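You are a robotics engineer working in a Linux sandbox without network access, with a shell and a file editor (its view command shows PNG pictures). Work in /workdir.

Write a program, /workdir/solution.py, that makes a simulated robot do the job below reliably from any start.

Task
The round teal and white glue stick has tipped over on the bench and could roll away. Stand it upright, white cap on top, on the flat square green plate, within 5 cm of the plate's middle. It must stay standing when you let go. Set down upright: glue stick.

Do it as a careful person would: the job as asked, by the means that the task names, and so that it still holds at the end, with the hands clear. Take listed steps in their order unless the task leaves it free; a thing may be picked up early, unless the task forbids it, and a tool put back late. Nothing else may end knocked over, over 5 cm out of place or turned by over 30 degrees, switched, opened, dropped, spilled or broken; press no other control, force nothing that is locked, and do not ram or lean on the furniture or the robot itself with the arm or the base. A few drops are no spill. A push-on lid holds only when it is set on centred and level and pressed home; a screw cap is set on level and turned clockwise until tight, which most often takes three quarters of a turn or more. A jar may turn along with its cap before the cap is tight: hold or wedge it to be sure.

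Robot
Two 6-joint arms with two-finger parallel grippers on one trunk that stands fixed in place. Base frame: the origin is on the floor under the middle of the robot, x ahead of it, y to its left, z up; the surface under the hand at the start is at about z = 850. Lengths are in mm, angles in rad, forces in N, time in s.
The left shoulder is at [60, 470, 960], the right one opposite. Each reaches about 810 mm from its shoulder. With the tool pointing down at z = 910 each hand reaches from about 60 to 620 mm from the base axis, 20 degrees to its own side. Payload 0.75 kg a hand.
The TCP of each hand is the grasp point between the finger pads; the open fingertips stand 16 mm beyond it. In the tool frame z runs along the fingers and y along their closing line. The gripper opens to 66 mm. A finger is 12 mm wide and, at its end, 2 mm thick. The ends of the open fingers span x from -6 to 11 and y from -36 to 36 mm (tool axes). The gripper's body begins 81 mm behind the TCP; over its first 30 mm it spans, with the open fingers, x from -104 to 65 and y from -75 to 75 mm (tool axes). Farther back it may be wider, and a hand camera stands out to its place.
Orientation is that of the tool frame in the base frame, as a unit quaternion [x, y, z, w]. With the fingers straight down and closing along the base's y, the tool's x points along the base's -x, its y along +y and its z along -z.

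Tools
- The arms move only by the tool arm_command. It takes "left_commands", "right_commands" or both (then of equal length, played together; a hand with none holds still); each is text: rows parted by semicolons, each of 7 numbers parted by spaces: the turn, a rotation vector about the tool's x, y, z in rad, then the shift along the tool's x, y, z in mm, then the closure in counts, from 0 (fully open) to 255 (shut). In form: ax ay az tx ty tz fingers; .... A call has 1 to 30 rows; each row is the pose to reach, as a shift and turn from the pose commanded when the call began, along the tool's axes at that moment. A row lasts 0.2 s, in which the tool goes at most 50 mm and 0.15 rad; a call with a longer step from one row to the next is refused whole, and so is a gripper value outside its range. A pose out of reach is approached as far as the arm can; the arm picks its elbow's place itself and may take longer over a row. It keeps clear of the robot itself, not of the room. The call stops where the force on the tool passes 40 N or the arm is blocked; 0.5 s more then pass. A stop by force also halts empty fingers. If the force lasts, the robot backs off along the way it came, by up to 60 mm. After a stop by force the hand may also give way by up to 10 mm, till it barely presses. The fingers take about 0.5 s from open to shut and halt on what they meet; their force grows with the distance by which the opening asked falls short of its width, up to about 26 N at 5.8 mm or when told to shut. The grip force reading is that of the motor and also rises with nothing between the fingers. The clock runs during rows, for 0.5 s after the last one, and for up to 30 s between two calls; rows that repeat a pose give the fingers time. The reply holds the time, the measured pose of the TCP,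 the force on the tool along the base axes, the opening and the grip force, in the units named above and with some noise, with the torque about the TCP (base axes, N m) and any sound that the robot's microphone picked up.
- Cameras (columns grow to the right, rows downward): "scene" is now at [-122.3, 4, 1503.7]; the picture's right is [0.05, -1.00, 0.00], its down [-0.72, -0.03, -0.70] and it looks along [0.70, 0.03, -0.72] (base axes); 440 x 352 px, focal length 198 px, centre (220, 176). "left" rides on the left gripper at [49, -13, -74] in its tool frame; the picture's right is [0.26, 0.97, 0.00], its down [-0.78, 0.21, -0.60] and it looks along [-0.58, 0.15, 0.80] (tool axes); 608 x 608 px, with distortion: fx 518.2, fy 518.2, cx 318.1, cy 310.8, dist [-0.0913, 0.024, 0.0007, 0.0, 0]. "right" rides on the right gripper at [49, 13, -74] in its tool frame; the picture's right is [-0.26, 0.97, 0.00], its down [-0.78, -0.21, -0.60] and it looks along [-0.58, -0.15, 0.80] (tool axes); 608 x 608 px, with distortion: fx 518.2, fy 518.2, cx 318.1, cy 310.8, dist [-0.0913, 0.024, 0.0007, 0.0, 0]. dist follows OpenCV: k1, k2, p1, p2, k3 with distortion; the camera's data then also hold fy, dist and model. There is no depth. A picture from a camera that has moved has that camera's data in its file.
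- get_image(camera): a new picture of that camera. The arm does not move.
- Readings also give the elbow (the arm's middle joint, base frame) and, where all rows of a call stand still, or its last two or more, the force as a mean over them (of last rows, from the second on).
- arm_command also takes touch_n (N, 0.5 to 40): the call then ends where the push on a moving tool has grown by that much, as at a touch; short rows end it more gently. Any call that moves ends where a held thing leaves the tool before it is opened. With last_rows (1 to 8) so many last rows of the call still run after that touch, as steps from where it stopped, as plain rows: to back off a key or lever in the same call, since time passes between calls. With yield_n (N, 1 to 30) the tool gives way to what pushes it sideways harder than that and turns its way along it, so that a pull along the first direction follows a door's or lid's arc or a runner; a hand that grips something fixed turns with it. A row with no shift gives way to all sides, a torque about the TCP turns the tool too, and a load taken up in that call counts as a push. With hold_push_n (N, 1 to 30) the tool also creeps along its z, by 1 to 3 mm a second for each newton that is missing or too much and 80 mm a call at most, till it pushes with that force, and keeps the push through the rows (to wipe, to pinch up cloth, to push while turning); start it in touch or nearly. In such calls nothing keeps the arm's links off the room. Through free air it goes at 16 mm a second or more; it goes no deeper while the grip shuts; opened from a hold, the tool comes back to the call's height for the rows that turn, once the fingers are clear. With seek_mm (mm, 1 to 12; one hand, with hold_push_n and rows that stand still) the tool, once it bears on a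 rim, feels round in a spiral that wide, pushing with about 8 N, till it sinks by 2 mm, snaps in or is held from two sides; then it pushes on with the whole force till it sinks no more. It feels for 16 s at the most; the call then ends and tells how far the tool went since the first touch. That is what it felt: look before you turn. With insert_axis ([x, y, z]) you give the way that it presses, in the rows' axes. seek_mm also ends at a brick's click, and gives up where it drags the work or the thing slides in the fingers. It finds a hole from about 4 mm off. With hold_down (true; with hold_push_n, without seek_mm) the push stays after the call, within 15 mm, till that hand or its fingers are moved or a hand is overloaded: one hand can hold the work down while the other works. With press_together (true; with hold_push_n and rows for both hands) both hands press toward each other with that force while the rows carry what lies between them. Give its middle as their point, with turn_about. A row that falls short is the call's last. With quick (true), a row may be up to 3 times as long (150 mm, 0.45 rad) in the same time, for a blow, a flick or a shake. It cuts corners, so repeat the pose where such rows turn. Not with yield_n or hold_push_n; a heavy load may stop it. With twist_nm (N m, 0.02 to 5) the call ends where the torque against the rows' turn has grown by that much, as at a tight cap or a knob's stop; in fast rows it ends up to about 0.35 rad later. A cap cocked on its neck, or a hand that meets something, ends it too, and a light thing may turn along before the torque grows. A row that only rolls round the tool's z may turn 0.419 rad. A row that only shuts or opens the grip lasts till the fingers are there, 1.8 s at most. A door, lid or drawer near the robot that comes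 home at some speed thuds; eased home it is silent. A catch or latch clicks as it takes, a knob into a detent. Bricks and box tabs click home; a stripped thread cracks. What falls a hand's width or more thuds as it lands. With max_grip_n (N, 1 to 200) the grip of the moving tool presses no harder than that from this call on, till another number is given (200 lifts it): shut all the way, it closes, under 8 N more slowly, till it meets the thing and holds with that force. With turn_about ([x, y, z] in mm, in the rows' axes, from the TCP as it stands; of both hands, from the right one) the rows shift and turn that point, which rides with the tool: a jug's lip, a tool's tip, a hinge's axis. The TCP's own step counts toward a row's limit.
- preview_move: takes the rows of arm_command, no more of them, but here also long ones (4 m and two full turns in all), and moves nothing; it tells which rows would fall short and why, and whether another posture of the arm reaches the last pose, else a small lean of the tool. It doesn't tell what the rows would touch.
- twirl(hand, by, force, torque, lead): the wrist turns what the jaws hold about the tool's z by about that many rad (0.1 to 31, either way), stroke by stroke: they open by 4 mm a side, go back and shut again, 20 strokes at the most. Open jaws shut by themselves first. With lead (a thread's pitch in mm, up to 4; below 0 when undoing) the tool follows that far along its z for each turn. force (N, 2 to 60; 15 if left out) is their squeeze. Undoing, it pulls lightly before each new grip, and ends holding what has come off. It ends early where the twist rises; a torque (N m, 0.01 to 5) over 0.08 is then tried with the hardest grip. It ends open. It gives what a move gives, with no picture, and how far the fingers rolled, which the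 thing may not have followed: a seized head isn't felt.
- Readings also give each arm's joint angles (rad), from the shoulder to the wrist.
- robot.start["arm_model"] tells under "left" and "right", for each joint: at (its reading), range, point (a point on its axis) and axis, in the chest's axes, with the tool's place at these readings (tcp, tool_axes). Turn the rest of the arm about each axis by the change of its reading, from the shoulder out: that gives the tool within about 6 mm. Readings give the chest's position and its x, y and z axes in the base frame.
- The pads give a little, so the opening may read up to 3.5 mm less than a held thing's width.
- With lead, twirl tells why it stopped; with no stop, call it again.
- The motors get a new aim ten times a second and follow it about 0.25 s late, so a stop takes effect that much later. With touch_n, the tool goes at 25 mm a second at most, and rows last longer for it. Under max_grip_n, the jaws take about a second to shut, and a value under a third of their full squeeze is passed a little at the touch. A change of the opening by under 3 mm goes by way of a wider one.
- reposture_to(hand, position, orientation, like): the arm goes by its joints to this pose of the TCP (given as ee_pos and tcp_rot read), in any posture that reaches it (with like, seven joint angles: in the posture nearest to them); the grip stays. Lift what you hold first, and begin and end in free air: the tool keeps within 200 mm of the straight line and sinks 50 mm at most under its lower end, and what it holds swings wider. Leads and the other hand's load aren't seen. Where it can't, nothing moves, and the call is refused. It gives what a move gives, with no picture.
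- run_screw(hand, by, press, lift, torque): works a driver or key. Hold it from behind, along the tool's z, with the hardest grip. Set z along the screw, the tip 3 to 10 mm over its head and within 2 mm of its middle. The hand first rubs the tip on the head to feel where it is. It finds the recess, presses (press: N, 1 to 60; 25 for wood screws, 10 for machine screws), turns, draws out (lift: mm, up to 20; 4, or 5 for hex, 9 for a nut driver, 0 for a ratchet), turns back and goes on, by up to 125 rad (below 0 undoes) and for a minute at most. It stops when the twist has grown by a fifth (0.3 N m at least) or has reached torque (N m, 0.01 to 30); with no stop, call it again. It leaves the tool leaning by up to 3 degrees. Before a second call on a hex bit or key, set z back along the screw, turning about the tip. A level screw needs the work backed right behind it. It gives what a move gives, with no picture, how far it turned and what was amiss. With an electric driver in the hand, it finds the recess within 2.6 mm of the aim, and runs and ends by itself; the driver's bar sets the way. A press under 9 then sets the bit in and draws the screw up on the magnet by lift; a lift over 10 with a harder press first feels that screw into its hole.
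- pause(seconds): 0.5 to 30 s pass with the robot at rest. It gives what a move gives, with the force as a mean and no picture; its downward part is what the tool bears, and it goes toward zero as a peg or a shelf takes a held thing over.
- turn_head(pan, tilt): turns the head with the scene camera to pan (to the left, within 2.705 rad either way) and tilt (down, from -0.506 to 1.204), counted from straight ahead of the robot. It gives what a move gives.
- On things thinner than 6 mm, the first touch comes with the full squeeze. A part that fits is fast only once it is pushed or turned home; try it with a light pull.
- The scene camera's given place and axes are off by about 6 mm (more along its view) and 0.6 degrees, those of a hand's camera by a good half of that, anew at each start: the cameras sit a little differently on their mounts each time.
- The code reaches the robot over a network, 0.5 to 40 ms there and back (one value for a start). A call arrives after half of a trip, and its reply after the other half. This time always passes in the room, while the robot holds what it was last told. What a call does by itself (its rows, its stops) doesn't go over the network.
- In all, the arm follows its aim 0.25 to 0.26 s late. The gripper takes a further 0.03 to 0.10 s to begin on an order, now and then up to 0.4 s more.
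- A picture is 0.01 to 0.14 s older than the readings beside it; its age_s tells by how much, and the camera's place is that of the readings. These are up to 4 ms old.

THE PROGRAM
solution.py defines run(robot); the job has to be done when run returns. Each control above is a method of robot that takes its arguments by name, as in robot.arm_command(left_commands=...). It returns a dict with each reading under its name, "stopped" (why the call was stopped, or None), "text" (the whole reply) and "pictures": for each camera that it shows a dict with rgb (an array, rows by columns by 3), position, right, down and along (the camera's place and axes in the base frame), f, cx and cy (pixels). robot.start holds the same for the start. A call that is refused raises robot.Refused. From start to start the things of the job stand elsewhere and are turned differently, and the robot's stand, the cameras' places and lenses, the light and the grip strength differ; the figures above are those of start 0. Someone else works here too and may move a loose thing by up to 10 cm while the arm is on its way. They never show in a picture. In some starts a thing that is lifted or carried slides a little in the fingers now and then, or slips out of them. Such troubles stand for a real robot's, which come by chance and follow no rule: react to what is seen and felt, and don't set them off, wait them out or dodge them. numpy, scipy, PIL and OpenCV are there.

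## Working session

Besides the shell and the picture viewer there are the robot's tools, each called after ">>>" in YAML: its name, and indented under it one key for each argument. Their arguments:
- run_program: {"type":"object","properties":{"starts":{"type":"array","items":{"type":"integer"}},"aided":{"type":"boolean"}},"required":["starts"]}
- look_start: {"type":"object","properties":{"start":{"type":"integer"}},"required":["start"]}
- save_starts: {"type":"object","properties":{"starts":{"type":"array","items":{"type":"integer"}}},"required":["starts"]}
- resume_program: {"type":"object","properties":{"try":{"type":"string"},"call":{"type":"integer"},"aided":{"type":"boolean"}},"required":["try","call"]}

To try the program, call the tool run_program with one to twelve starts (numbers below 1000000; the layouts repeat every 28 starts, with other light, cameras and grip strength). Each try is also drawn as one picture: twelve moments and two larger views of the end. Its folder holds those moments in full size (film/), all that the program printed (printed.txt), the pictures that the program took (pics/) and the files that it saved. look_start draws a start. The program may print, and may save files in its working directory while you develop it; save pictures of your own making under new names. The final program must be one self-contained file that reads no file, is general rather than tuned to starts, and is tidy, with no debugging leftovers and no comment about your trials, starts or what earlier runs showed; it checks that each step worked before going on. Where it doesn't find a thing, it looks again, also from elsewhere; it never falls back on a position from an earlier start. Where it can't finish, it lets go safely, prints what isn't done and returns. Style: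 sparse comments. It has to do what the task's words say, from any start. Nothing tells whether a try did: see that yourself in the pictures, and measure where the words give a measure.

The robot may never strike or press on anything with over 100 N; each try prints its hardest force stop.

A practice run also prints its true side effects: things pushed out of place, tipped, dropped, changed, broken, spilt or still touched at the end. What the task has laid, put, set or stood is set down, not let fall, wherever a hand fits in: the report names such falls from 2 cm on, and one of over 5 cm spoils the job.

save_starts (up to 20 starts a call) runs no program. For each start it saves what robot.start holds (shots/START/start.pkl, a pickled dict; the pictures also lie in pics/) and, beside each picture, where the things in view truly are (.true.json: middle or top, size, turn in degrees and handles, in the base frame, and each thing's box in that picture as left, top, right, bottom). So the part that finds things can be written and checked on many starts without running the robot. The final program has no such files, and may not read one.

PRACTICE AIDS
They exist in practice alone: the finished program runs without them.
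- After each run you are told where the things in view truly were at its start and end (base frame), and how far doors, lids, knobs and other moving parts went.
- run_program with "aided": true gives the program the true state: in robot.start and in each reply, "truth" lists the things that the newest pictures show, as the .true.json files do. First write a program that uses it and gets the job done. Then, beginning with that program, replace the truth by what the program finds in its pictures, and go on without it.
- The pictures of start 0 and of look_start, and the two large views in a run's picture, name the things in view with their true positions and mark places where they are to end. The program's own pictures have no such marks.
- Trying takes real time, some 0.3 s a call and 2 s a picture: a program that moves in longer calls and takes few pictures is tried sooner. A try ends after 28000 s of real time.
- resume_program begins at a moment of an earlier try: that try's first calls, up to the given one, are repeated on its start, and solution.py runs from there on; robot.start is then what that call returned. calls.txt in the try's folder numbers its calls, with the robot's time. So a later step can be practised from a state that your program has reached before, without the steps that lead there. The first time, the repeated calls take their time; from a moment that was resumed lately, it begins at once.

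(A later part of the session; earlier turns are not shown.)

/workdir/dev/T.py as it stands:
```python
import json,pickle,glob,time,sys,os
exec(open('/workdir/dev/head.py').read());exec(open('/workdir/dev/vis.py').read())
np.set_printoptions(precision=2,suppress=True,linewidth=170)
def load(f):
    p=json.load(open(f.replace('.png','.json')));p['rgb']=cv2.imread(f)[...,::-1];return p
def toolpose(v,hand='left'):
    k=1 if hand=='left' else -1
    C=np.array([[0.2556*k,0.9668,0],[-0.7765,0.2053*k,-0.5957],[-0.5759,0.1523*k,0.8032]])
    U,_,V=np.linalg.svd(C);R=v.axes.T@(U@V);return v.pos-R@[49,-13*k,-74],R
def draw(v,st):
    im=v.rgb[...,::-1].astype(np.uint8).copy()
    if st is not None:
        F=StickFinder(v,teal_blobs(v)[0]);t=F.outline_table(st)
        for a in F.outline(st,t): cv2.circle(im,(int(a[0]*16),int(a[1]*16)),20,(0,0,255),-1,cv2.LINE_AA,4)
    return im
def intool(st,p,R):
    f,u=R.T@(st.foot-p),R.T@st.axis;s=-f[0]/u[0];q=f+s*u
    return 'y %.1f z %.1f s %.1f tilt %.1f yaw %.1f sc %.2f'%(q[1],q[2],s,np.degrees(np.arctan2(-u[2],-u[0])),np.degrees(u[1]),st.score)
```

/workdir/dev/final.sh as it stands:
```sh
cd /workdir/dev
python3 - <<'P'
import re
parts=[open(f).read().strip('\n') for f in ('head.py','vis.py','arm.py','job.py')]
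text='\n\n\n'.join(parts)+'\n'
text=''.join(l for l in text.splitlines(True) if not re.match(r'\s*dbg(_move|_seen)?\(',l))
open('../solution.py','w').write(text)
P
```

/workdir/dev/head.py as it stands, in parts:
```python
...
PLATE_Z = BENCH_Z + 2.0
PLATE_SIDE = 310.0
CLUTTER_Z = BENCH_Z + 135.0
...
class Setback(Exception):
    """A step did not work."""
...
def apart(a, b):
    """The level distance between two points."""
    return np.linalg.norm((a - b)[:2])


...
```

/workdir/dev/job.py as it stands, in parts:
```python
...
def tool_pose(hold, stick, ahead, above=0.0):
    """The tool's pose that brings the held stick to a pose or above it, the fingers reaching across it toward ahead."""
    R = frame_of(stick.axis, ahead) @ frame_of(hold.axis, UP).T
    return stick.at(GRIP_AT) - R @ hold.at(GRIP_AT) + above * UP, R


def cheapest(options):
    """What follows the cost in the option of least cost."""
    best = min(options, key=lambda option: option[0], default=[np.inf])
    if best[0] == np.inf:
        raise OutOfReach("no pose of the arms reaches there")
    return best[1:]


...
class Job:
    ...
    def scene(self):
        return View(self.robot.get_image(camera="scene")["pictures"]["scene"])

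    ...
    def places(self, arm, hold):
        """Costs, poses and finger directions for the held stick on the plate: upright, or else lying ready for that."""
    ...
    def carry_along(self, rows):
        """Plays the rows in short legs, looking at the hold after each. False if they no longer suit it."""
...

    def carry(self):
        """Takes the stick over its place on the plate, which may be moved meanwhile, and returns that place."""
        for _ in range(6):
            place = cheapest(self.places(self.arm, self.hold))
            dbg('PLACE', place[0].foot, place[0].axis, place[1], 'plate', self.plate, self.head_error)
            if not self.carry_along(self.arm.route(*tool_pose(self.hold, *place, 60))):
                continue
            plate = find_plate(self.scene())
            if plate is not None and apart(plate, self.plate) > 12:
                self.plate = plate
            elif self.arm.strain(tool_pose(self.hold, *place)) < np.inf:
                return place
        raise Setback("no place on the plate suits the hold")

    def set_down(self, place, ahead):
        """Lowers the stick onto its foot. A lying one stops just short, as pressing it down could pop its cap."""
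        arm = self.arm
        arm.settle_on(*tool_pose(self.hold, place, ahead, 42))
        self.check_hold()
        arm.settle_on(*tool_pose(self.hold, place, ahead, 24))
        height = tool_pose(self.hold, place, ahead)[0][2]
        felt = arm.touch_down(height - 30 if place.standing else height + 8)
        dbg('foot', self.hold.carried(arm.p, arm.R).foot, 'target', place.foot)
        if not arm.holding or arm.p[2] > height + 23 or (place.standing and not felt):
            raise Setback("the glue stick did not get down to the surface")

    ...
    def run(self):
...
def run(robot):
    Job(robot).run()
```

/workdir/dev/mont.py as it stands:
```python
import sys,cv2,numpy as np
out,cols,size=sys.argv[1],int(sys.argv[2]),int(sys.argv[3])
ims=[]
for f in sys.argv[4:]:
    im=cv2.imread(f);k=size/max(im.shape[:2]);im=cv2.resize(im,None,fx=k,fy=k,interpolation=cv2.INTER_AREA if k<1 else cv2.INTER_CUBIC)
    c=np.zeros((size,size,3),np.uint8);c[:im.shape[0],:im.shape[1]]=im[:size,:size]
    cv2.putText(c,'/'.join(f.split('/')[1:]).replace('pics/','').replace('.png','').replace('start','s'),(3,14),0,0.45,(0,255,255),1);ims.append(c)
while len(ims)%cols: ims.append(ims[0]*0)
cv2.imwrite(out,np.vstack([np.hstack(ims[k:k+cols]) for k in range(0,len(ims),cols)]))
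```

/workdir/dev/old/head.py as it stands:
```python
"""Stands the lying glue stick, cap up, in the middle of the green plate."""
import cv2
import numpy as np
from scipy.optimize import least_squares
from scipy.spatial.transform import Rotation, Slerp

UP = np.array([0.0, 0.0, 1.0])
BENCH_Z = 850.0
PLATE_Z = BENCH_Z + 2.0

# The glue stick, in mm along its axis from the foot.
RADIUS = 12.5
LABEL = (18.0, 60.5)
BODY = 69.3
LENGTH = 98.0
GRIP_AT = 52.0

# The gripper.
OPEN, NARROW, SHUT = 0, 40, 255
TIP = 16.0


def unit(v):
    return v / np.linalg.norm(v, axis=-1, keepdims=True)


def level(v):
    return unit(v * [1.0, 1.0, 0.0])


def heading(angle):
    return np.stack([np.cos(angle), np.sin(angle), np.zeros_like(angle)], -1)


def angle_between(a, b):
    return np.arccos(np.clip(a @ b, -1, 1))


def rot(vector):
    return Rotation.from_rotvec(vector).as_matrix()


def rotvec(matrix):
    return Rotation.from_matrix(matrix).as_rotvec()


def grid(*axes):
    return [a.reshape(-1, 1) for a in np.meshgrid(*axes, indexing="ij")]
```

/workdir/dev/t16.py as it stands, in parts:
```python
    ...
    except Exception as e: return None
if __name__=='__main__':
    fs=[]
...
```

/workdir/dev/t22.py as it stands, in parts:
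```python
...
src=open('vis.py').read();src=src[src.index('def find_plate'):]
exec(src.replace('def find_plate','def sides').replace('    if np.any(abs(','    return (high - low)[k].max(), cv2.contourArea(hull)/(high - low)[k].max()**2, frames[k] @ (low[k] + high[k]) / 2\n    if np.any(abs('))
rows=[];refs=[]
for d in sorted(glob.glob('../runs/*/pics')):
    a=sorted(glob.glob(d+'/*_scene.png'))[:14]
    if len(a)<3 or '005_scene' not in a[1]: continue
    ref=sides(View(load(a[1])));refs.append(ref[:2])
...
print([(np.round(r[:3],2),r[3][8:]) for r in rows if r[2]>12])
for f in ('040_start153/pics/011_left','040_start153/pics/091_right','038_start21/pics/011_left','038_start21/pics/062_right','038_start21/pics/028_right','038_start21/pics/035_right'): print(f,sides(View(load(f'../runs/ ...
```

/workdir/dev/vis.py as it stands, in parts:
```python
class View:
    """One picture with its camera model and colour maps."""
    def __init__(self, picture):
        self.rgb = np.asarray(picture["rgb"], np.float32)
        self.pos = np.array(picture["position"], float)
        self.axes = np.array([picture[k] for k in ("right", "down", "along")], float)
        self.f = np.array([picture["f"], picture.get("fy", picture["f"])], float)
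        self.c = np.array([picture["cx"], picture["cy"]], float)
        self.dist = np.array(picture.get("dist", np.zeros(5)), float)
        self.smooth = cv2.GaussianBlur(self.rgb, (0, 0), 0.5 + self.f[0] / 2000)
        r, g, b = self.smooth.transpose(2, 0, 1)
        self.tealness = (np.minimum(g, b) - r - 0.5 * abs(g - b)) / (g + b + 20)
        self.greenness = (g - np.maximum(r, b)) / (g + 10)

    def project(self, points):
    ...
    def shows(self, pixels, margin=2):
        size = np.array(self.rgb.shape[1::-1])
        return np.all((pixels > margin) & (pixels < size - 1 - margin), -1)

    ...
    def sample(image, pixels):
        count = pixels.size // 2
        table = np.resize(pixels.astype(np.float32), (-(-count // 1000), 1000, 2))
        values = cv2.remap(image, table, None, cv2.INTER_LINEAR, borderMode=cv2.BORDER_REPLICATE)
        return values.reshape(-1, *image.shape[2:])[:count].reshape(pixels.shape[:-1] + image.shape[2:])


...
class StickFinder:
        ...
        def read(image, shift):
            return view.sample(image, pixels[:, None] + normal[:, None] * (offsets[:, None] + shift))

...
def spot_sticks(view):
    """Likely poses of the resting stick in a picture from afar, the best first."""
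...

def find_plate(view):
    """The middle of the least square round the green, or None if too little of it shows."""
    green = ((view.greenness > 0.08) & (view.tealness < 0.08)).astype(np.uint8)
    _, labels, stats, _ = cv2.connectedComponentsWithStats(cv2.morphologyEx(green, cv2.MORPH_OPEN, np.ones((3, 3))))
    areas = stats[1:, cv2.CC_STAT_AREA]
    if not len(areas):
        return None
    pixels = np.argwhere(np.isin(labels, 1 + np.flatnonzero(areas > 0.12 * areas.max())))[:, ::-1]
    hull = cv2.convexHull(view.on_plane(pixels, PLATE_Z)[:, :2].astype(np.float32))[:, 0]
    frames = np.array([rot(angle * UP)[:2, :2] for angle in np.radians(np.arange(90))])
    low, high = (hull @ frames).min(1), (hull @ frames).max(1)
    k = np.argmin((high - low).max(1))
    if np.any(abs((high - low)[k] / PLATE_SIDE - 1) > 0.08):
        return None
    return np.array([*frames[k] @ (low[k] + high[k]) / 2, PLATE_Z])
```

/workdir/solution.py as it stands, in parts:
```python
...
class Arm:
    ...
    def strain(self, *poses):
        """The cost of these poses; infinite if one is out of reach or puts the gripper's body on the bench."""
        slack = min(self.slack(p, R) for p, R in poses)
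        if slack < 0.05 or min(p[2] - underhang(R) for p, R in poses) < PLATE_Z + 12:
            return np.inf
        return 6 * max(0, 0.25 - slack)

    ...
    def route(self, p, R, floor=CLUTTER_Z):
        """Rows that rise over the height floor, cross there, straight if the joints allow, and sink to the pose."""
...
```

```bash
cd /workdir/dev; python3 - <<'E'
def sub(f,a,b):
    s=open(f).read();assert s.count(a)==1,(f,a,s.count(a));open(f,'w').write(s.replace(a,b))
sub('head.py','PLATE_SIDE = 310.0','PLATE_SIDE = 320.0')
sub('vis.py','''    if np.any(abs((high - low)[k] / PLATE_SIDE - 1) > 0.08):
''','''    sides = (high - low)[k]
    if np.any(abs(sides / PLATE_SIDE - 1) > 0.11) or np.ptp(sides) > 22:
''')
s=open('job.py').read()
a=s.index('    def carry(self)');b=s.index('    def set_down(')
s=s[:a]+'''    def carry(self):
        """Takes the stick over its place on the plate, which may be moved meanwhile, and returns that place."""
        for _ in range(6):
            place, ahead = cheapest(self.places(self.arm, self.hold))
            dbg('PLACE', place.foot, place.axis, ahead, 'plate', self.plate, self.head_error)
            if not self.carry_along(self.arm.route(*tool_pose(self.hold, place, ahead, 60))):
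                continue
            plate = find_plate(self.scene()) if place.standing else None
            if plate is not None and apart(plate, self.plate) > 12:
                self.plate = plate
            elif self.arm.strain(tool_pose(self.hold, place, ahead)) < np.inf:
                return place, ahead
        raise Setback("no place on the plate suits the hold")

'''+s[b:]
open('job.py','w').write(s)
E
sh final.sh; cd ..; grep -n dbg solution.py; awk 'length>120' solution.py; python3 -c "import solution"; diff dev/old/solution_v6.py solution.py; md5sum solution.py; cp solution.py dev/old/solution_v7.py
```

```text
13c13
< PLATE_SIDE = 310.0
---
> PLATE_SIDE = 320.0
394c394,395
<     if np.any(abs((high - low)[k] / PLATE_SIDE - 1) > 0.08):
---
>     sides = (high - low)[k]
>     if np.any(abs(sides / PLATE_SIDE - 1) > 0.11) or np.ptp(sides) > 22:
828,829c829,830
<             place = cheapest(self.places(self.arm, self.hold))
<             if not self.carry_along(self.arm.route(*tool_pose(self.hold, *place, 60))):
---
>             place, ahead = cheapest(self.places(self.arm, self.hold))
>             if not self.carry_along(self.arm.route(*tool_pose(self.hold, place, ahead, 60))):
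831c832
<             plate = find_plate(self.scene())
---
>             plate = find_plate(self.scene()) if place.standing else None
834,835c835,836
<             elif self.arm.strain(tool_pose(self.hold, *place)) < np.inf:
<                 return place
---
>             elif self.arm.strain(tool_pose(self.hold, place, ahead)) < np.inf:
>                 return place, ahead
5eacf5b4c6f18283b74d5bff0c06a5d3  solution.py
```

>>> run_program:
  starts: [153,156,157,158,159,160,161,162,163,164,165]

```text
start 153: the program ran to its end; ended at 75 s after 74 calls; force stops 0; side effects: none; picture: runs/041_start153/film.png
truly, at the start (base frame, mm): glue stick middle [474.0, 270.0, 863.0], turned 33.0 degrees; smooth build plate middle [419.0, -99.0, 851.0], turned -96.0 degrees; funnel middle [327.0, 188.0, 912.0], turned -89.0 degrees; glue stick cap middle [454.0, 301.0, 863.0], turned 33.0 degrees; cured resin cover middle [580.0, 170.0, 858.0], turned -101.0 degrees; resin bracket middle [595.0, 340.0, 870.0], turned -114.0 degrees
truly, at the end (base frame, mm): glue stick middle [431.0, -105.0, 898.0], turned -48.0 degrees; smooth build plate middle [419.0, -99.0, 851.0], turned -96.0 degrees; funnel middle [327.0, 188.0, 912.0], turned -89.0 degrees; resin gear middle [595.0, 520.0, 867.0], turned -90.0 degrees; resin bracket middle [595.0, 340.0, 870.0], turned -114.0 degrees; steel drip tray middle [635.0, 430.0, 860.0], turned -90.0 degrees; microfibre cloth middle [652.0, -482.0, 853.0], its own corners [[532.0, -359.0, 853.0], [527.0, -593.0, 854.0], [764.0, -600.0, 853.0], [769.0, -366.0, 853.0]], 100% lying open; glue stick cap middle [431.0, -105.0, 935.0], turned -48.0 degrees; resin knob middle [675.0, 430.0, 871.0],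 turned -78.0 degrees; worn build platform middle [620.0, -730.0, 895.0], turned -90.0 degrees
truly, parts that move: top drawer unit drawer slides from 0 (shut) to 375 (open) mm: 0 at the start, 0 to 0 on the way, 0 at the end; second drawer unit drawer slides from 0 (shut) to 375 (open) mm: 0 at the start, 0 to 0 on the way, 0 at the end
Done: the glue stick stands in the middle of the green plate.

start 156: the program ran to its end; ended at 74 s after 71 calls; force stops 0; side effects: none; picture: runs/041_start156/film.png
truly, at the start (base frame, mm): glue stick middle [424.0, 220.0, 863.0], turned 33.0 degrees; smooth build plate middle [342.0, -169.0, 851.0], turned -102.0 degrees; funnel middle [277.0, 138.0, 912.0], turned -89.0 degrees; glue stick cap middle [404.0, 251.0, 863.0], turned 33.0 degrees; cured resin cover middle [530.0, 120.0, 858.0], turned -101.0 degrees; resin bracket middle [545.0, 290.0, 870.0], turned -114.0 degrees; scrap tub middle [650.0, -280.0, 880.0], turned -90.0 degrees; sponge middle [670.0, -120.0, 866.0]; support scrap middle [675.0, -253.0, 865.0], turned -60.0 degrees
truly, at the end (base frame, mm): glue stick middle [348.0, -173.0, 898.0], turned -58.0 degrees; smooth build plate middle [342.0, -169.0, 851.0], turned -102.0 degrees; resin gear middle [545.0, 470.0, 867.0], turned -90.0 degrees; glue stick cap middle [348.0, -173.0, 935.0], turned -58.0 degrees; steel drip tray middle [585.0, 380.0, 860.0], turned -90.0 degrees; microfibre cloth middle [602.0, -532.0, 853.0], its own corners [[482.0, -409.0, 853.0], [477.0, -643.0, 854.0], [714.0, -650.0, 853.0], [719.0, -416.0, 853.0]], 100% lying open; resin bracket middle [545.0, 290.0, 870.0], turned -114.0 degrees; resin knob middle [625.0, 380.0, 871.0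], turned -78.0 degrees; funnel middle [277.0, 138.0, 912.0], turned -89.0 degrees; blow gun middle [670.0, 655.0, 863.0], turned -90.0 degrees; scrap tub middle [650.0, -280.0, 880.0], turned -90.0 degrees; worn build platform middle [570.0, -780.0, 895.0], turned -90.0 degrees
truly, parts that move: top drawer unit drawer slides from 0 (shut) to 375 (open) mm: 0 at the start, 0 to 0 on the way, 0 at the end
Done: the glue stick stands in the middle of the green plate.

start 157: the program ran to its end; ended at 71 s after 68 calls; force stops 0; side effects: none; picture: runs/041_start157/film.png
truly, at the start (base frame, mm): glue stick middle [524.0, 220.0, 863.0], turned 33.0 degrees; smooth build plate middle [470.0, -126.0, 851.0], turned -88.0 degrees; funnel middle [377.0, 138.0, 912.0], turned -89.0 degrees
truly, at the end (base frame, mm): glue stick middle [483.0, -121.0, 898.0], turned -46.0 degrees; smooth build plate middle [470.0, -126.0, 851.0], turned -88.0 degrees; funnel middle [377.0, 138.0, 912.0], turned -89.0 degrees; resin gear middle [645.0, 470.0, 867.0], turned -90.0 degrees; glue stick cap middle [483.0, -121.0, 935.0], turned -46.0 degrees; resin bracket middle [645.0, 290.0, 870.0], turned -114.0 degrees; steel drip tray middle [685.0, 380.0, 860.0], turned -90.0 degrees
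truly, parts that move: top drawer unit drawer slides from 0 (shut) to 375 (open) mm: 0 at the start, 0 to 0 on the way, 0 at the end; second drawer unit drawer slides from 0 (shut) to 375 (open) mm: 0 at the start, 0 to 0 on the way, 0 at the end
Done: the glue stick stands in the middle of the green plate.

start 158: the program ran to its end; ended at 76 s after 73 calls; force stops 0; side effects: none; picture: runs/041_start158/film.png
truly, at the start (base frame, mm): glue stick middle [474.0, 220.0, 863.0], turned 33.0 degrees; smooth build plate middle [434.0, -168.0, 851.0], turned -71.0 degrees; funnel middle [327.0, 138.0, 912.0], turned -89.0 degrees; glue stick cap middle [454.0, 251.0, 863.0], turned 33.0 degrees; cured resin cover middle [580.0, 120.0, 858.0], turned -101.0 degrees
truly, at the end (base frame, mm): glue stick middle [436.0, -179.0, 898.0], turned -51.0 degrees; smooth build plate middle [434.0, -168.0, 851.0], turned -71.0 degrees; glue stick cap middle [436.0, -179.0, 935.0], turned -51.0 degrees; resin gear middle [595.0, 470.0, 867.0], turned -90.0 degrees; funnel middle [327.0, 138.0, 912.0], turned -89.0 degrees; steel drip tray middle [635.0, 380.0, 860.0], turned -90.0 degrees; resin bracket middle [595.0, 290.0, 870.0], turned -114.0 degrees; microfibre cloth middle [652.0, -532.0, 853.0], its own corners [[532.0, -409.0, 853.0], [527.0, -643.0, 854.0], [764.0, -650.0, 853.0], [769.0, -416.0, 853.0]], 100% lying open; resin knob middle [675.0, 380.0, 871.0], turned -78.0 degrees
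truly, parts that move: top drawer unit drawer slides from 0 (shut) to 375 (open) mm: 0 at the start, 0 to 0 on the way, 0 at the end; second drawer unit drawer slides from 0 (shut) to 375 (open) mm: 0 at the start, 0 to 0 on the way, 0 at the end
Done: the glue stick stands in the middle of the green plate.

start 159: the program ran to its end; ended at 73 s after 75 calls; force stops 0; side effects: none; picture: runs/041_start159/film.png
truly, at the start (base frame, mm): glue stick middle [524.0, 220.0, 863.0], turned 33.0 degrees; smooth build plate middle [459.0, -193.0, 851.0], turned 160.0 degrees; funnel middle [377.0, 138.0, 912.0], turned -89.0 degrees; resin gear middle [645.0, 470.0, 867.0], turned -90.0 degrees
truly, at the end (base frame, mm): glue stick middle [455.0, -189.0, 898.0], turned -60.0 degrees; smooth build plate middle [459.0, -193.0, 851.0], turned 160.0 degrees; glue stick cap middle [455.0, -189.0, 935.0], turned -60.0 degrees; funnel middle [377.0, 138.0, 912.0], turned -89.0 degrees; resin gear middle [645.0, 470.0, 867.0], turned -90.0 degrees; resin bracket middle [645.0, 290.0, 870.0], turned -114.0 degrees; steel drip tray middle [685.0, 380.0, 860.0], turned -90.0 degrees; microfibre cloth middle [702.0, -532.0, 853.0], its own corners [[582.0, -409.0, 853.0], [577.0, -643.0, 854.0], [814.0, -650.0, 853.0], [819.0, -416.0, 853.0]], 100% lying open
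truly, parts that move: top drawer unit drawer slides from 0 (shut) to 375 (open) mm: 0 at the start, 0 to 0 on the way, 0 at the end; second drawer unit drawer slides from 0 (shut) to 375 (open) mm: 0 at the start, 0 to 0 on the way, 0 at the end
Done: the glue stick stands in the middle of the green plate.

start 160: the program ran to its end; ended at 74 s after 69 calls; force stops 0; side effects: none; picture: runs/041_start160/film.png
truly, at the start (base frame, mm): glue stick middle [524.0, 270.0, 863.0], turned 33.0 degrees; smooth build plate middle [432.0, -151.0, 851.0], turned 168.0 degrees; funnel middle [377.0, 188.0, 912.0], turned -89.0 degrees
truly, at the end (base frame, mm): glue stick middle [435.0, -157.0, 898.0], turned -52.0 degrees; smooth build plate middle [432.0, -151.0, 851.0], turned 168.0 degrees; funnel middle [377.0, 188.0, 912.0], turned -89.0 degrees; glue stick cap middle [435.0, -157.0, 935.0], turned -52.0 degrees; resin gear middle [645.0, 520.0, 867.0], turned -90.0 degrees; resin bracket middle [645.0, 340.0, 870.0], turned -114.0 degrees; steel drip tray middle [685.0, 430.0, 860.0], turned -90.0 degrees; microfibre cloth middle [702.0, -482.0, 853.0], its own corners [[582.0, -359.0, 853.0], [577.0, -593.0, 854.0], [814.0, -600.0, 853.0], [819.0, -366.0, 853.0]], 100% lying open
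truly, parts that move: top drawer unit drawer slides from 0 (shut) to 375 (open) mm: 0 at the start, 0 to 0 on the way, 0 at the end; second drawer unit drawer slides from 0 (shut) to 375 (open) mm: 0 at the start, 0 to 0 on the way, 0 at the end
Done: the glue stick stands in the middle of the green plate.

start 161: the program ran to its end; ended at 78 s after 74 calls; force stops 0; side effects: none; picture: runs/041_start161/film.png
truly, at the start (base frame, mm): glue stick middle [424.0, 270.0, 863.0], turned 33.0 degrees; smooth build plate middle [336.0, -146.0, 851.0], turned -177.0 degrees; funnel middle [277.0, 188.0, 912.0], turned -89.0 degrees; glue stick cap middle [404.0, 301.0, 863.0], turned 33.0 degrees; cured resin cover middle [530.0, 170.0, 858.0], turned -101.0 degrees; resin bracket middle [545.0, 340.0, 870.0], turned -114.0 degrees
truly, at the end (base frame, mm): glue stick middle [330.0, -155.0, 898.0], turned -61.0 degrees; smooth build plate middle [336.0, -146.0, 851.0], turned -177.0 degrees; resin gear middle [545.0, 520.0, 867.0], turned -90.0 degrees; resin bracket middle [545.0, 340.0, 870.0], turned -114.0 degrees; glue stick cap middle [330.0, -155.0, 935.0], turned -61.0 degrees; funnel middle [277.0, 188.0, 912.0], turned -89.0 degrees; steel drip tray middle [585.0, 430.0, 860.0], turned -90.0 degrees; microfibre cloth middle [602.0, -482.0, 853.0], its own corners [[482.0, -359.0, 853.0], [477.0, -593.0, 854.0], [714.0, -600.0, 853.0], [719.0, -366.0, 853.0]], 100% lying open; resin knob middle [625.0, 430.0, 871.0], turned -78.0 degrees; worn build platform middle [570.0, -730.0, 895.0], turned -90.0 degrees; cured resin cover middle [530.0, 170.0, 858.0], turned -101.0 degrees; blow gun middle [670.0, 705.0,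 863.0], turned -90.0 degrees
truly, parts that move: top drawer unit drawer slides from 0 (shut) to 375 (open) mm: 0 at the start, 0 to 0 on the way, 0 at the end
Done: the glue stick stands in the middle of the green plate.

start 162: the program ran to its end; ended at 72 s after 66 calls; force stops 0; side effects: none; picture: runs/041_start162/film.png
truly, at the start (base frame, mm): glue stick middle [424.0, 320.0, 863.0], turned 33.0 degrees; smooth build plate middle [384.0, -101.0, 851.0], turned 70.0 degrees; funnel middle [277.0, 238.0, 912.0], turned -89.0 degrees; glue stick cap middle [404.0, 351.0, 863.0], turned 33.0 degrees; cured resin cover middle [530.0, 220.0, 858.0], turned -101.0 degrees; resin bracket middle [545.0, 390.0, 870.0], turned -114.0 degrees; scrap tub middle [650.0, -180.0, 880.0], turned -90.0 degrees; sanding block middle [670.0, 200.0, 865.0], turned -90.0 degrees
truly, at the end (base frame, mm): glue stick middle [400.0, -99.0, 898.0], turned -51.0 degrees; smooth build plate middle [384.0, -101.0, 851.0], turned 70.0 degrees; funnel middle [277.0, 238.0, 912.0], turned -89.0 degrees; resin bracket middle [545.0, 390.0, 870.0], turned -114.0 degrees; resin gear middle [545.0, 570.0, 867.0], turned -90.0 degrees; steel drip tray middle [585.0, 480.0, 860.0], turned -90.0 degrees; microfibre cloth middle [602.0, -432.0, 853.0], its own corners [[482.0, -309.0, 853.0], [477.0, -543.0, 854.0], [714.0, -550.0, 853.0], [719.0, -316.0, 853.0]], 100% lying open; resin knob middle [625.0, 480.0, 871.0], turned -78.0 degrees; worn build platform middle [570.0, -680.0, 895.0], turned -90.0 degrees; cured resin cover middle [530.0, 220.0, 858.0], turned -101.0 degrees; glue stick cap middle [400.0, -99.0, 935.0], turned -51.0 degrees
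truly, parts that move: top drawer unit drawer slides from 0 (shut) to 375 (open) mm: 0 at the start, 0 to 0 on the way, 0 at the end
Done: the glue stick stands in the middle of the green plate.

start 163: the program ran to its end; ended at 69 s after 64 calls; force stops 0; side effects: none; picture: runs/041_start163/film.png
truly, at the start (base frame, mm): glue stick middle [474.0, 270.0, 863.0], turned 33.0 degrees; smooth build plate middle [435.0, -128.0, 851.0], turned 165.0 degrees; funnel middle [327.0, 188.0, 912.0], turned -89.0 degrees; glue stick cap middle [454.0, 301.0, 863.0], turned 33.0 degrees; cured resin cover middle [580.0, 170.0, 858.0], turned -101.0 degrees; resin bracket middle [595.0, 340.0, 870.0], turned -114.0 degrees
truly, at the end (base frame, mm): glue stick middle [419.0, -116.0, 898.0], turned -52.0 degrees; smooth build plate middle [435.0, -128.0, 851.0], turned 165.0 degrees; funnel middle [327.0, 188.0, 912.0], turned -89.0 degrees; resin gear middle [595.0, 520.0, 867.0], turned -90.0 degrees; resin bracket middle [595.0, 340.0, 870.0], turned -114.0 degrees; steel drip tray middle [635.0, 430.0, 860.0], turned -90.0 degrees; glue stick cap middle [419.0, -116.0, 935.0], turned -52.0 degrees; microfibre cloth middle [652.0, -482.0, 853.0], its own corners [[532.0, -359.0, 853.0], [527.0, -593.0, 854.0], [764.0, -600.0, 853.0], [769.0, -366.0, 853.0]], 100% lying open; resin knob middle [675.0, 430.0, 871.0], turned -78.0 degrees; worn build platform middle [620.0, -730.0, 895.0], turned -90.0 degrees
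truly, parts that move: top drawer unit drawer slides from 0 (shut) to 375 (open) mm: 0 at the start, 0 to 0 on the way, 0 at the end; second drawer unit drawer slides from 0 (shut) to 375 (open) mm: 0 at the start, 0 to 0 on the way, 0 at the end
Done: the glue stick stands in the middle of the green plate.

start 164: the program ran to its end; ended at 73 s after 67 calls; force stops 0; side effects: none; picture: runs/041_start164/film.png
truly, at the start (base frame, mm): glue stick middle [474.0, 270.0, 863.0], turned 33.0 degrees; smooth build plate middle [399.0, -109.0, 851.0], turned -168.0 degrees; funnel middle [327.0, 188.0, 912.0], turned -89.0 degrees; glue stick cap middle [454.0, 301.0, 863.0], turned 33.0 degrees; cured resin cover middle [580.0, 170.0, 858.0], turned -101.0 degrees
truly, at the end (base frame, mm): glue stick middle [403.0, -112.0, 898.0], turned -51.0 degrees; smooth build plate middle [399.0, -109.0, 851.0], turned -168.0 degrees; funnel middle [327.0, 188.0, 912.0], turned -89.0 degrees; resin gear middle [595.0, 520.0, 867.0], turned -90.0 degrees; resin bracket middle [595.0, 340.0, 870.0], turned -114.0 degrees; steel drip tray middle [635.0, 430.0, 860.0], turned -90.0 degrees; glue stick cap middle [403.0, -112.0, 935.0], turned -51.0 degrees; microfibre cloth middle [652.0, -482.0, 853.0], its own corners [[532.0, -359.0, 853.0], [527.0, -593.0, 854.0], [764.0, -600.0, 853.0], [769.0, -366.0, 853.0]], 100% lying open; resin knob middle [675.0, 430.0, 871.0], turned -78.0 degrees; worn build platform middle [620.0, -730.0, 895.0], turned -90.0 degrees
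truly, parts that move: top drawer unit drawer slides from 0 (shut) to 375 (open) mm: 0 at the start, 0 to 0 on the way, 0 at the end; second drawer unit drawer slides from 0 (shut) to 375 (open) mm: 0 at the start, 0 to 0 on the way, 0 at the end
Done: the glue stick stands in the middle of the green plate.

start 165: the program ran to its end; ended at 65 s after 62 calls; force stops 0; side effects: none; picture: runs/041_start165/film.png
truly, at the start (base frame, mm): glue stick middle [524.0, 270.0, 863.0], turned 33.0 degrees; smooth build plate middle [459.0, -131.0, 851.0], turned -72.0 degrees; funnel middle [377.0, 188.0, 912.0], turned -89.0 degrees
truly, at the end (base frame, mm): glue stick middle [457.0, -113.0, 898.0], turned -43.0 degrees; smooth build plate middle [459.0, -131.0, 851.0], turned -72.0 degrees; funnel middle [377.0, 188.0, 912.0], turned -89.0 degrees; resin gear middle [645.0, 520.0, 867.0], turned -90.0 degrees; glue stick cap middle [457.0, -113.0, 935.0], turned -43.0 degrees; resin bracket middle [645.0, 340.0, 870.0], turned -114.0 degrees; steel drip tray middle [685.0, 430.0, 860.0], turned -90.0 degrees; microfibre cloth middle [702.0, -482.0, 853.0], its own corners [[582.0, -359.0, 853.0], [577.0, -593.0, 854.0], [814.0, -600.0, 853.0], [819.0, -366.0, 853.0]], 100% lying open
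truly, parts that move: top drawer unit drawer slides from 0 (shut) to 375 (open) mm: 0 at the start, 0 to 0 on the way, 0 at the end; second drawer unit drawer slides from 0 (shut) to 375 (open) mm: 0 at the start, 0 to 0 on the way, 0 at the end
Done: the glue stick stands in the middle of the green plate.
```

>>> save_starts:
  starts: [2000,2001,2002,2003,2004,2005,2006,2007,2008,2009,2010,2011,2012,2013,2014,2015,2016,2017,2018,2019]

```text
shots/2000: start.pkl, pics/000_scene.true.json, pics/000_right.true.json, pics/000_left.true.json
shots/2001: start.pkl, pics/000_scene.true.json, pics/000_right.true.json, pics/000_left.true.json
shots/2002: start.pkl, pics/000_scene.true.json, pics/000_right.true.json, pics/000_left.true.json
shots/2003: start.pkl, pics/000_scene.true.json, pics/000_right.true.json, pics/000_left.true.json
shots/2004: start.pkl, pics/000_scene.true.json, pics/000_right.true.json, pics/000_left.true.json
shots/2005: start.pkl, pics/000_scene.true.json, pics/000_right.true.json, pics/000_left.true.json
shots/2006: start.pkl, pics/000_scene.true.json, pics/000_right.true.json, pics/000_left.true.json
shots/2007: start.pkl, pics/000_scene.true.json, pics/000_right.true.json, pics/000_left.true.json
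shots/2008: start.pkl, pics/000_scene.true.json, pics/000_right.true.json, pics/000_left.true.json
shots/2009: start.pkl, pics/000_scene.true.json, pics/000_right.true.json, pics/000_left.true.json
shots/2010: start.pkl, pics/000_scene.true.json, pics/000_right.true.json, pics/000_left.true.json
shots/2011: start.pkl, pics/000_scene.true.json, pics/000_right.true.json, pics/000_left.true.json
shots/2012: start.pkl, pics/000_scene.true.json, pics/000_right.true.json, pics/000_left.true.json
shots/2013: start.pkl, pics/000_scene.true.json, pics/000_right.true.json, pics/000_left.true.json
shots/2014: start.pkl, pics/000_scene.true.json, pics/000_right.true.json, pics/000_left.true.json
shots/2015: start.pkl, pics/000_scene.true.json, pics/000_right.true.json, pics/000_left.true.json
shots/2016: start.pkl, pics/000_scene.true.json, pics/000_right.true.json, pics/000_left.true.json
shots/2017: start.pkl, pics/000_scene.true.json, pics/000_right.true.json, pics/000_left.true.json
shots/2018: start.pkl, pics/000_scene.true.json, pics/000_right.true.json, pics/000_left.true.json
shots/2019: start.pkl, pics/000_scene.true.json, pics/000_right.true.json, pics/000_left.true.json
```

```bash
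cd /workdir; ls shots/0 shots/0/pics; head -c 700 shots/0/pics/000_scene.true.json
```

```text
shots/0:
pics
start.pkl

shots/0/pics:
000_left.json
000_left.png
000_left.true.json
000_right.json
000_right.png
000_right.true.json
000_scene.json
000_scene.png
000_scene.true.json
{"time_s": 0.0, "things": [{"name": "glue stick", "centre": [474.0, 320.0, 863.0], "size": [25.0, 25.0, 93.0], "yaw": 33.0, "tilt": 90, "foot_top_z": [848.0, 877.0], "box": [150, 173, 167, 183]}, {"name": "smooth build plate", "centre": [435.0, -125.0, 851.0], "size": [310.0, 310.0, 2.0], "yaw": -97.0, "tilt": 0, "foot_top_z": [850.0, 852.0], "box": [214, 163, 296, 227]}, {"name": "funnel", "centre": [327.0, 238.0, 912.0], "size": [135.0, 115.0, 125.0], "yaw": -89.0, "tilt": 0, "foot_top_z": [850.0, 975.0], "box": [149, 186, 184, 220]}, {"name": "glue stick cap", "centre": [454.0, 351.0, 863.0], "size": [26.0, 26.0, 28.0], "yaw": 33.0, "tilt": 90, "foot_top_z": [848.0, 878.0], "box": [144, 1
```

>>> save_starts:
  starts: [2020,2021,2022,2023,2024,2025,2026,2027,2028,2029,2030,2031,2032,2033,2034,2035,2036,2037,2038,2039]

```text
shots/2020: start.pkl, pics/000_scene.true.json, pics/000_right.true.json, pics/000_left.true.json
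shots/2021: start.pkl, pics/000_scene.true.json, pics/000_right.true.json, pics/000_left.true.json
shots/2022: start.pkl, pics/000_scene.true.json, pics/000_right.true.json, pics/000_left.true.json
shots/2023: start.pkl, pics/000_scene.true.json, pics/000_right.true.json, pics/000_left.true.json
shots/2024: start.pkl, pics/000_scene.true.json, pics/000_right.true.json, pics/000_left.true.json
shots/2025: start.pkl, pics/000_scene.true.json, pics/000_right.true.json, pics/000_left.true.json
shots/2026: start.pkl, pics/000_scene.true.json, pics/000_right.true.json, pics/000_left.true.json
shots/2027: start.pkl, pics/000_scene.true.json, pics/000_right.true.json, pics/000_left.true.json
shots/2028: start.pkl, pics/000_scene.true.json, pics/000_right.true.json, pics/000_left.true.json
shots/2029: start.pkl, pics/000_scene.true.json, pics/000_right.true.json, pics/000_left.true.json
shots/2030: start.pkl, pics/000_scene.true.json, pics/000_right.true.json, pics/000_left.true.json
shots/2031: start.pkl, pics/000_scene.true.json, pics/000_right.true.json, pics/000_left.true.json
shots/2032: start.pkl, pics/000_scene.true.json, pics/000_right.true.json, pics/000_left.true.json
shots/2033: start.pkl, pics/000_scene.true.json, pics/000_right.true.json, pics/000_left.true.json
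shots/2034: start.pkl, pics/000_scene.true.json, pics/000_right.true.json, pics/000_left.true.json
shots/2035: start.pkl, pics/000_scene.true.json, pics/000_right.true.json, pics/000_left.true.json
shots/2036: start.pkl, pics/000_scene.true.json, pics/000_right.true.json, pics/000_left.true.json
shots/2037: start.pkl, pics/000_scene.true.json, pics/000_right.true.json, pics/000_left.true.json
shots/2038: start.pkl, pics/000_scene.true.json, pics/000_right.true.json, pics/000_left.true.json
shots/2039: start.pkl, pics/000_scene.true.json, pics/000_right.true.json, pics/000_left.true.json
```

>>> save_starts:
  starts: [2040,2041,2042,2043,2044,2045,2046,2047,2048,2049,2050,2051,2052,2053,2054,2055,2056,2057,2058,2059]

```text
shots/2040: start.pkl, pics/000_scene.true.json, pics/000_right.true.json, pics/000_left.true.json
shots/2041: start.pkl, pics/000_scene.true.json, pics/000_right.true.json, pics/000_left.true.json
shots/2042: start.pkl, pics/000_scene.true.json, pics/000_right.true.json, pics/000_left.true.json
shots/2043: start.pkl, pics/000_scene.true.json, pics/000_right.true.json, pics/000_left.true.json
shots/2044: start.pkl, pics/000_scene.true.json, pics/000_right.true.json, pics/000_left.true.json
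shots/2045: start.pkl, pics/000_scene.true.json, pics/000_right.true.json, pics/000_left.true.json
shots/2046: start.pkl, pics/000_scene.true.json, pics/000_right.true.json, pics/000_left.true.json
shots/2047: start.pkl, pics/000_scene.true.json, pics/000_right.true.json, pics/000_left.true.json
shots/2048: start.pkl, pics/000_scene.true.json, pics/000_right.true.json, pics/000_left.true.json
shots/2049: start.pkl, pics/000_scene.true.json, pics/000_right.true.json, pics/000_left.true.json
shots/2050: start.pkl, pics/000_scene.true.json, pics/000_right.true.json, pics/000_left.true.json
shots/2051: start.pkl, pics/000_scene.true.json, pics/000_right.true.json, pics/000_left.true.json
shots/2052: start.pkl, pics/000_scene.true.json, pics/000_right.true.json, pics/000_left.true.json
shots/2053: start.pkl, pics/000_scene.true.json, pics/000_right.true.json, pics/000_left.true.json
shots/2054: start.pkl, pics/000_scene.true.json, pics/000_right.true.json, pics/000_left.true.json
shots/2055: start.pkl, pics/000_scene.true.json, pics/000_right.true.json, pics/000_left.true.json
shots/2056: start.pkl, pics/000_scene.true.json, pics/000_right.true.json, pics/000_left.true.json
shots/2057: start.pkl, pics/000_scene.true.json, pics/000_right.true.json, pics/000_left.true.json
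shots/2058: start.pkl, pics/000_scene.true.json, pics/000_right.true.json, pics/000_left.true.json
shots/2059: start.pkl, pics/000_scene.true.json, pics/000_right.true.json, pics/000_left.true.json
```

>>> save_starts:
  starts: [2060,2061,2062,2063,2064,2065,2066,2067,2068,2069,2070,2071,2072,2073,2074,2075,2076,2077,2078,2079]

```text
shots/2060: start.pkl, pics/000_scene.true.json, pics/000_right.true.json, pics/000_left.true.json
shots/2061: start.pkl, pics/000_scene.true.json, pics/000_right.true.json, pics/000_left.true.json
shots/2062: start.pkl, pics/000_scene.true.json, pics/000_right.true.json, pics/000_left.true.json
shots/2063: start.pkl, pics/000_scene.true.json, pics/000_right.true.json, pics/000_left.true.json
shots/2064: start.pkl, pics/000_scene.true.json, pics/000_right.true.json, pics/000_left.true.json
shots/2065: start.pkl, pics/000_scene.true.json, pics/000_right.true.json, pics/000_left.true.json
shots/2066: start.pkl, pics/000_scene.true.json, pics/000_right.true.json, pics/000_left.true.json
shots/2067: start.pkl, pics/000_scene.true.json, pics/000_right.true.json, pics/000_left.true.json
shots/2068: start.pkl, pics/000_scene.true.json, pics/000_right.true.json, pics/000_left.true.json
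shots/2069: start.pkl, pics/000_scene.true.json, pics/000_right.true.json, pics/000_left.true.json
shots/2070: start.pkl, pics/000_scene.true.json, pics/000_right.true.json, pics/000_left.true.json
shots/2071: start.pkl, pics/000_scene.true.json, pics/000_right.true.json, pics/000_left.true.json
shots/2072: start.pkl, pics/000_scene.true.json, pics/000_right.true.json, pics/000_left.true.json
shots/2073: start.pkl, pics/000_scene.true.json, pics/000_right.true.json, pics/000_left.true.json
shots/2074: start.pkl, pics/000_scene.true.json, pics/000_right.true.json, pics/000_left.true.json
shots/2075: start.pkl, pics/000_scene.true.json, pics/000_right.true.json, pics/000_left.true.json
shots/2076: start.pkl, pics/000_scene.true.json, pics/000_right.true.json, pics/000_left.true.json
shots/2077: start.pkl, pics/000_scene.true.json, pics/000_right.true.json, pics/000_left.true.json
shots/2078: start.pkl, pics/000_scene.true.json, pics/000_right.true.json, pics/000_left.true.json
shots/2079: start.pkl, pics/000_scene.true.json, pics/000_right.true.json, pics/000_left.true.json
```

```bash
cd /workdir/dev; cat > t23.py <<'E'
from T import *
src=open('vis.py').read();src=src[src.index('def find_plate'):]
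exec(src.replace('def find_plate','def sides').replace('    if np.any(abs(','    return sides, frames[k] @ (low[k] + high[k]) / 2\n    if np.any(abs('))
from multiprocessing import Pool
def one(f):
    v=View(load(f));T={o['name']:o for o in json.load(open(f.replace('.png','.true.json')))['things']}
    pl=T.get('smooth build plate');st=T.get('glue stick')
    c=np.array(pl['centre']);px=v.project(c+np.array([[a,b,0] for a in (-90,-45,0,45,90) for b in (-90,-45,0,45,90)]))
    g,t=v.sample(v.greenness,px),v.sample(v.tealness,px);on=g>0.6*g.max()
    p=find_plate(v);rank=None
    if st:
        likely=[]
        for guess in spot_sticks(v):
            if len(likely)<3 and all(apart(guess.middle,o.middle)>80 for o in likely): likely.append(guess)
        d=[apart(o.middle,np.array(st['centre'])) for o in likely]
        rank=next(((k,round(float(likely[k].score),2),bool(likely[k].standing)) for k in range(len(d)) if d[k]<50),(-1,0,False))
    return f.split('/')[2],np.median(g[on]),np.median(t[on]),sides(v)[0],None if p is None else apart(p,c),rank
if __name__=='__main__':
    with Pool(2) as P: R=P.map(one,sorted(glob.glob('../shots/*/pics/000_scene.png')))
    print(len(R),'green',np.percentile([r[1] for r in R],[0,5,50,100]),'teal',np.percentile([r[2] for r in R],[0,50,95,100]))
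    print('plate none',[(r[0],r[3].round(),round(float(r[1]),2),round(float(r[2]),2)) for r in R if r[4] is None])
    print('plate err',np.percentile([r[4] for r in R if r[4] is not None],[50,95,100]),[(r[0],round(r[4]),r[3].round()) for r in R if r[4] and r[4]>22])
    print('stick',[(r[0],r[5]) for r in R if r[5] is None or r[5][0]!=0 or r[5][1]<0.72 or r[5][2]])
    print('bluest',sorted([(round(float(r[2]),3),r[0]) for r in R])[-5:],'least green',sorted([(round(float(r[1]),3),r[0]) for r in R])[:5])
E
python3 t23.py
```

```text
108 green [0.09 0.15 0.2  0.24] teal [-0.08 -0.02  0.04  0.09]
plate none [('2029', array([153., 152.]), 0.1, 0.09), ('2057', array([227., 227.]), 0.09, 0.08)]
plate err [10.09 20.91 23.53] [('17', 24, array([323., 322.])), ('19', 24, array([317., 315.])), ('2009', 22, array([324., 320.])), ('2050', 22, array([320., 327.])), ('2064', 22, array([323., 324.]))]
stick []
bluest [(0.044, '2074'), (0.045, '2018'), (0.046, '2066'), (0.084, '2057'), (0.092, '2029')] least green [(0.094, '2057'), (0.102, '2029'), (0.14, '2066'), (0.143, '2017'), (0.145, '2033')]
```

```bash
cd /workdir; python3 dev/mont.py dev/m.png 4 440 shots/2029/pics/000_scene.png shots/2029/pics/000_left.png shots/2057/pics/000_scene.png shots/2057/pics/000_left.png; cd dev; cat > t24.py <<'E'
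from T import *
rows=[]
for f in sorted(glob.glob('../shots/*/pics/000_*.png')):
    tf=f.replace('.png','.true.json');T={o['name']:o for o in json.load(open(tf))['things']}
    if 'smooth build plate' not in T: continue
    v=View(load(f));c=np.array(T['smooth build plate']['centre'])
    px=v.project(c+np.array([[a,b,0] for a in np.arange(-100,101,20) for b in np.arange(-100,101,20)]));px=px[v.shows(px)]
    if len(px)<30: continue
    rgb=v.sample(v.smooth,px);k=(rgb[:,1]-rgb[:,0])/(rgb[:,1]+10);on=k>0.6*k.max()
    m=np.median(rgb[on],0);rows.append((f[9:].replace('/pics/000','')[:-4],m[0]/m[1],m[2]/m[1],m[1]))
for kind in ('scene','left','right'):
    L=[r for r in rows if kind in r[0]];A=np.array([r[1:] for r in L])
    print(kind,len(L),'r/g',np.percentile(A[:,0],[0,5,50,95,100]),'b/g',np.percentile(A[:,1],[0,5,50,95,100]),'g',np.percentile(A[:,2],[0,50,100]),[(r[0],round(float(r[1]),2),round(float(r[2]),2)) for r in sorted(L,key=lambda r:-r[2])[:4]])
E
python3 t24.py
```

```text
scene 108 r/g [0.64 0.67 0.71 0.74 0.77] b/g [0.73 0.74 0.78 0.83 0.9 ] g [ 77.29 108.58 151.21] [('2057_scene', 0.67, 0.9), ('2029_scene', 0.64, 0.89), ('2017_scene', 0.69, 0.85), ('2033_scene', 0.69, 0.84)]
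left 1 r/g [0.69 0.69 0.69 0.69 0.69] b/g [0.86 0.86 0.86 0.86 0.86] g [122.73 122.73 122.73] [('2057_left', 0.69, 0.86)]
right 108 r/g [0.64 0.67 0.71 0.75 0.79] b/g [0.73 0.75 0.79 0.85 0.87] g [ 88.76 115.02 154.97] [('2029_right', 0.68, 0.87), ('2066_right', 0.68, 0.86), ('2074_right', 0.64, 0.86), ('2028_right', 0.72, 0.86)]
```

View /workdir/dev/m.png

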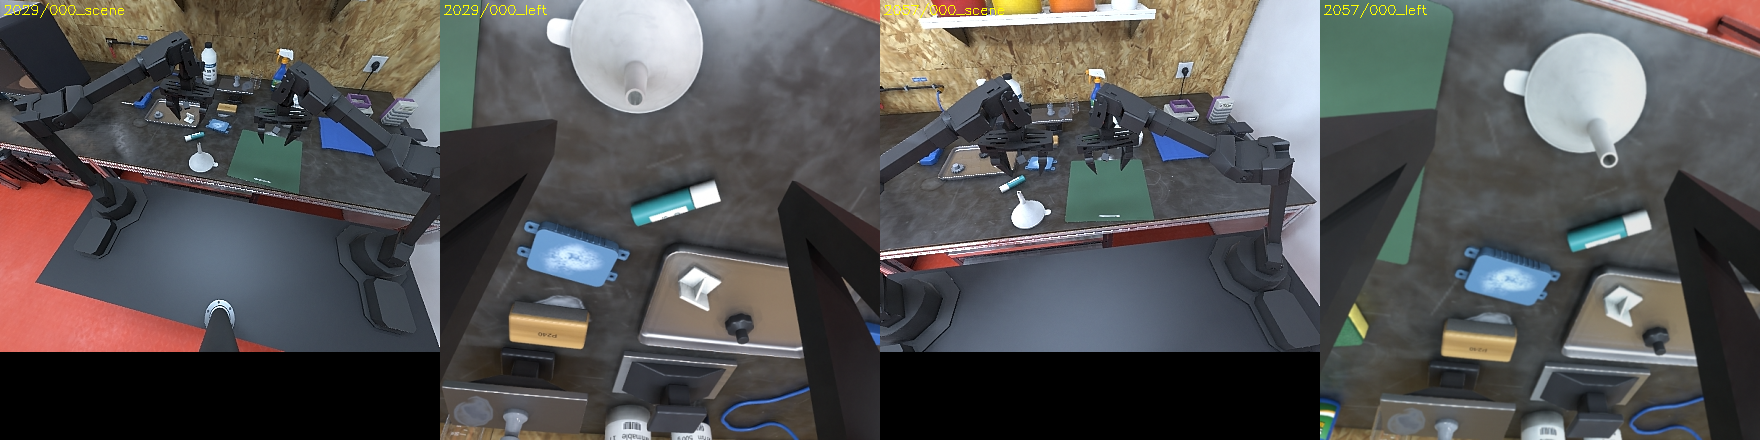

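```bash
cd /workdir/dev; cp vis.py old/vis_v7.py; python3 - <<'E'
def sub(f,a,b):
    s=open(f).read();assert s.count(a)==1,(f,a,s.count(a));open(f,'w').write(s.replace(a,b))
import subprocess
print(subprocess.run('grep -n greenness head.py vis.py arm.py job.py',shell=True,capture_output=True,text=True).stdout)
f='vis.py' if 'self.greenness' in open('vis.py').read() else 'head.py'
sub(f,'''        self.greenness = (g - np.maximum(r, b)) / (g + 10)
''','')
sub('vis.py','''    green = ((view.greenness > 0.08) & (view.tealness < 0.08)).astype(np.uint8)
''','''    r, g, b = view.smooth.transpose(2, 0, 1) + 10
    green = ((r + b < 1.78 * g) & (abs(r / g - 0.73) < 0.2) & (abs(b / g - 0.8) < 0.2)).astype(np.uint8)
''')
E
cat > t25.py <<'E'
from T import *
src=open('vis.py').read();src=src[src.index('def find_plate'):]
exec(src.replace('def find_plate','def sides').replace('    if np.any(abs(','    return sides, frames[k] @ (low[k] + high[k]) / 2\n    if np.any(abs('))
S=[];E=[]
for f in sorted(glob.glob('../shots/*/pics/000_scene.png')):
    v=View(load(f));c=[np.array(o['centre']) for o in json.load(open(f.replace('.png','.true.json')))['things'] if o['name']=='smooth build plate'][0]
    p=find_plate(v);S.append(sides(v)[0])
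    if p is None: print('none',f,S[-1])
    else: E.append(apart(p,c))
S=np.array(S);print(len(S),np.percentile(S,[0,5,50,95,100]),'ptp',np.ptp(S,axis=1).max(),'err',np.percentile(E,[50,95,100]))
rows=[];n=0
for d in sorted(glob.glob('../runs/*/pics')):
    a=sorted(glob.glob(d+'/*_scene.png'))[:8]
    if len(a)<3 or '005_scene' not in a[1] or '020_start4' in d: continue
    ref=find_plate(View(load(a[1])))
    if ref is None: print('none',a[1]);continue
    for f in a[2:]:
        p=find_plate(View(load(f)))
        if p is None: print('none',f,sides(View(load(f))))
        else: rows.append((apart(p,ref),f))
print(len(rows),np.percentile([r[0] for r in rows],[50,95,99,100]),sorted(rows)[-3:])
for f in ('040_start153/pics/011_left','040_start153/pics/091_right','038_start21/pics/011_left','038_start21/pics/014_left','038_start21/pics/062_right','038_start21/pics/028_right'): print(f,sides(View(load(f'../runs/{f}.png'))))
E
python3 t25.py
```

```text
vis.py:15:        self.greenness = (g - np.maximum(r, b)) / (g + 10)
vis.py:313:    green = ((view.greenness > 0.08) & (view.tealness < 0.08)).astype(np.uint8)

108 [306.71 313.34 320.44 327.54 335.2 ] ptp 7.794217815571471 err [ 9.91 21.35 24.75]
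425 [0.73 4.29 6.89 9.36] [(np.float64(9.08752765696249), '../runs/038_start3/pics/007_scene.png'), (np.float64(9.178090811338997), '../runs/038_start1/pics/065_scene.png'), (np.float64(9.356823070907415), '../runs/038_start1/pics/007_scene.png')]
040_start153/pics/011_left (array([328.29, 323.84]), array([ 414.14, -134.57]))
040_start153/pics/091_right (array([320.36, 315.08]), array([414.16, -80.67]))
038_start21/pics/011_left (array([284.63, 285.9 ]), array([ 333.41, -153.08]))
038_start21/pics/014_left (array([392.14, 393.16]), array([ 473.01, -117.76]))
038_start21/pics/062_right (array([312.45, 312.63]), array([ 319.74, -152.63]))
038_start21/pics/028_right (array([314.52, 272.57]), array([ 323.4 , -161.33]))
```

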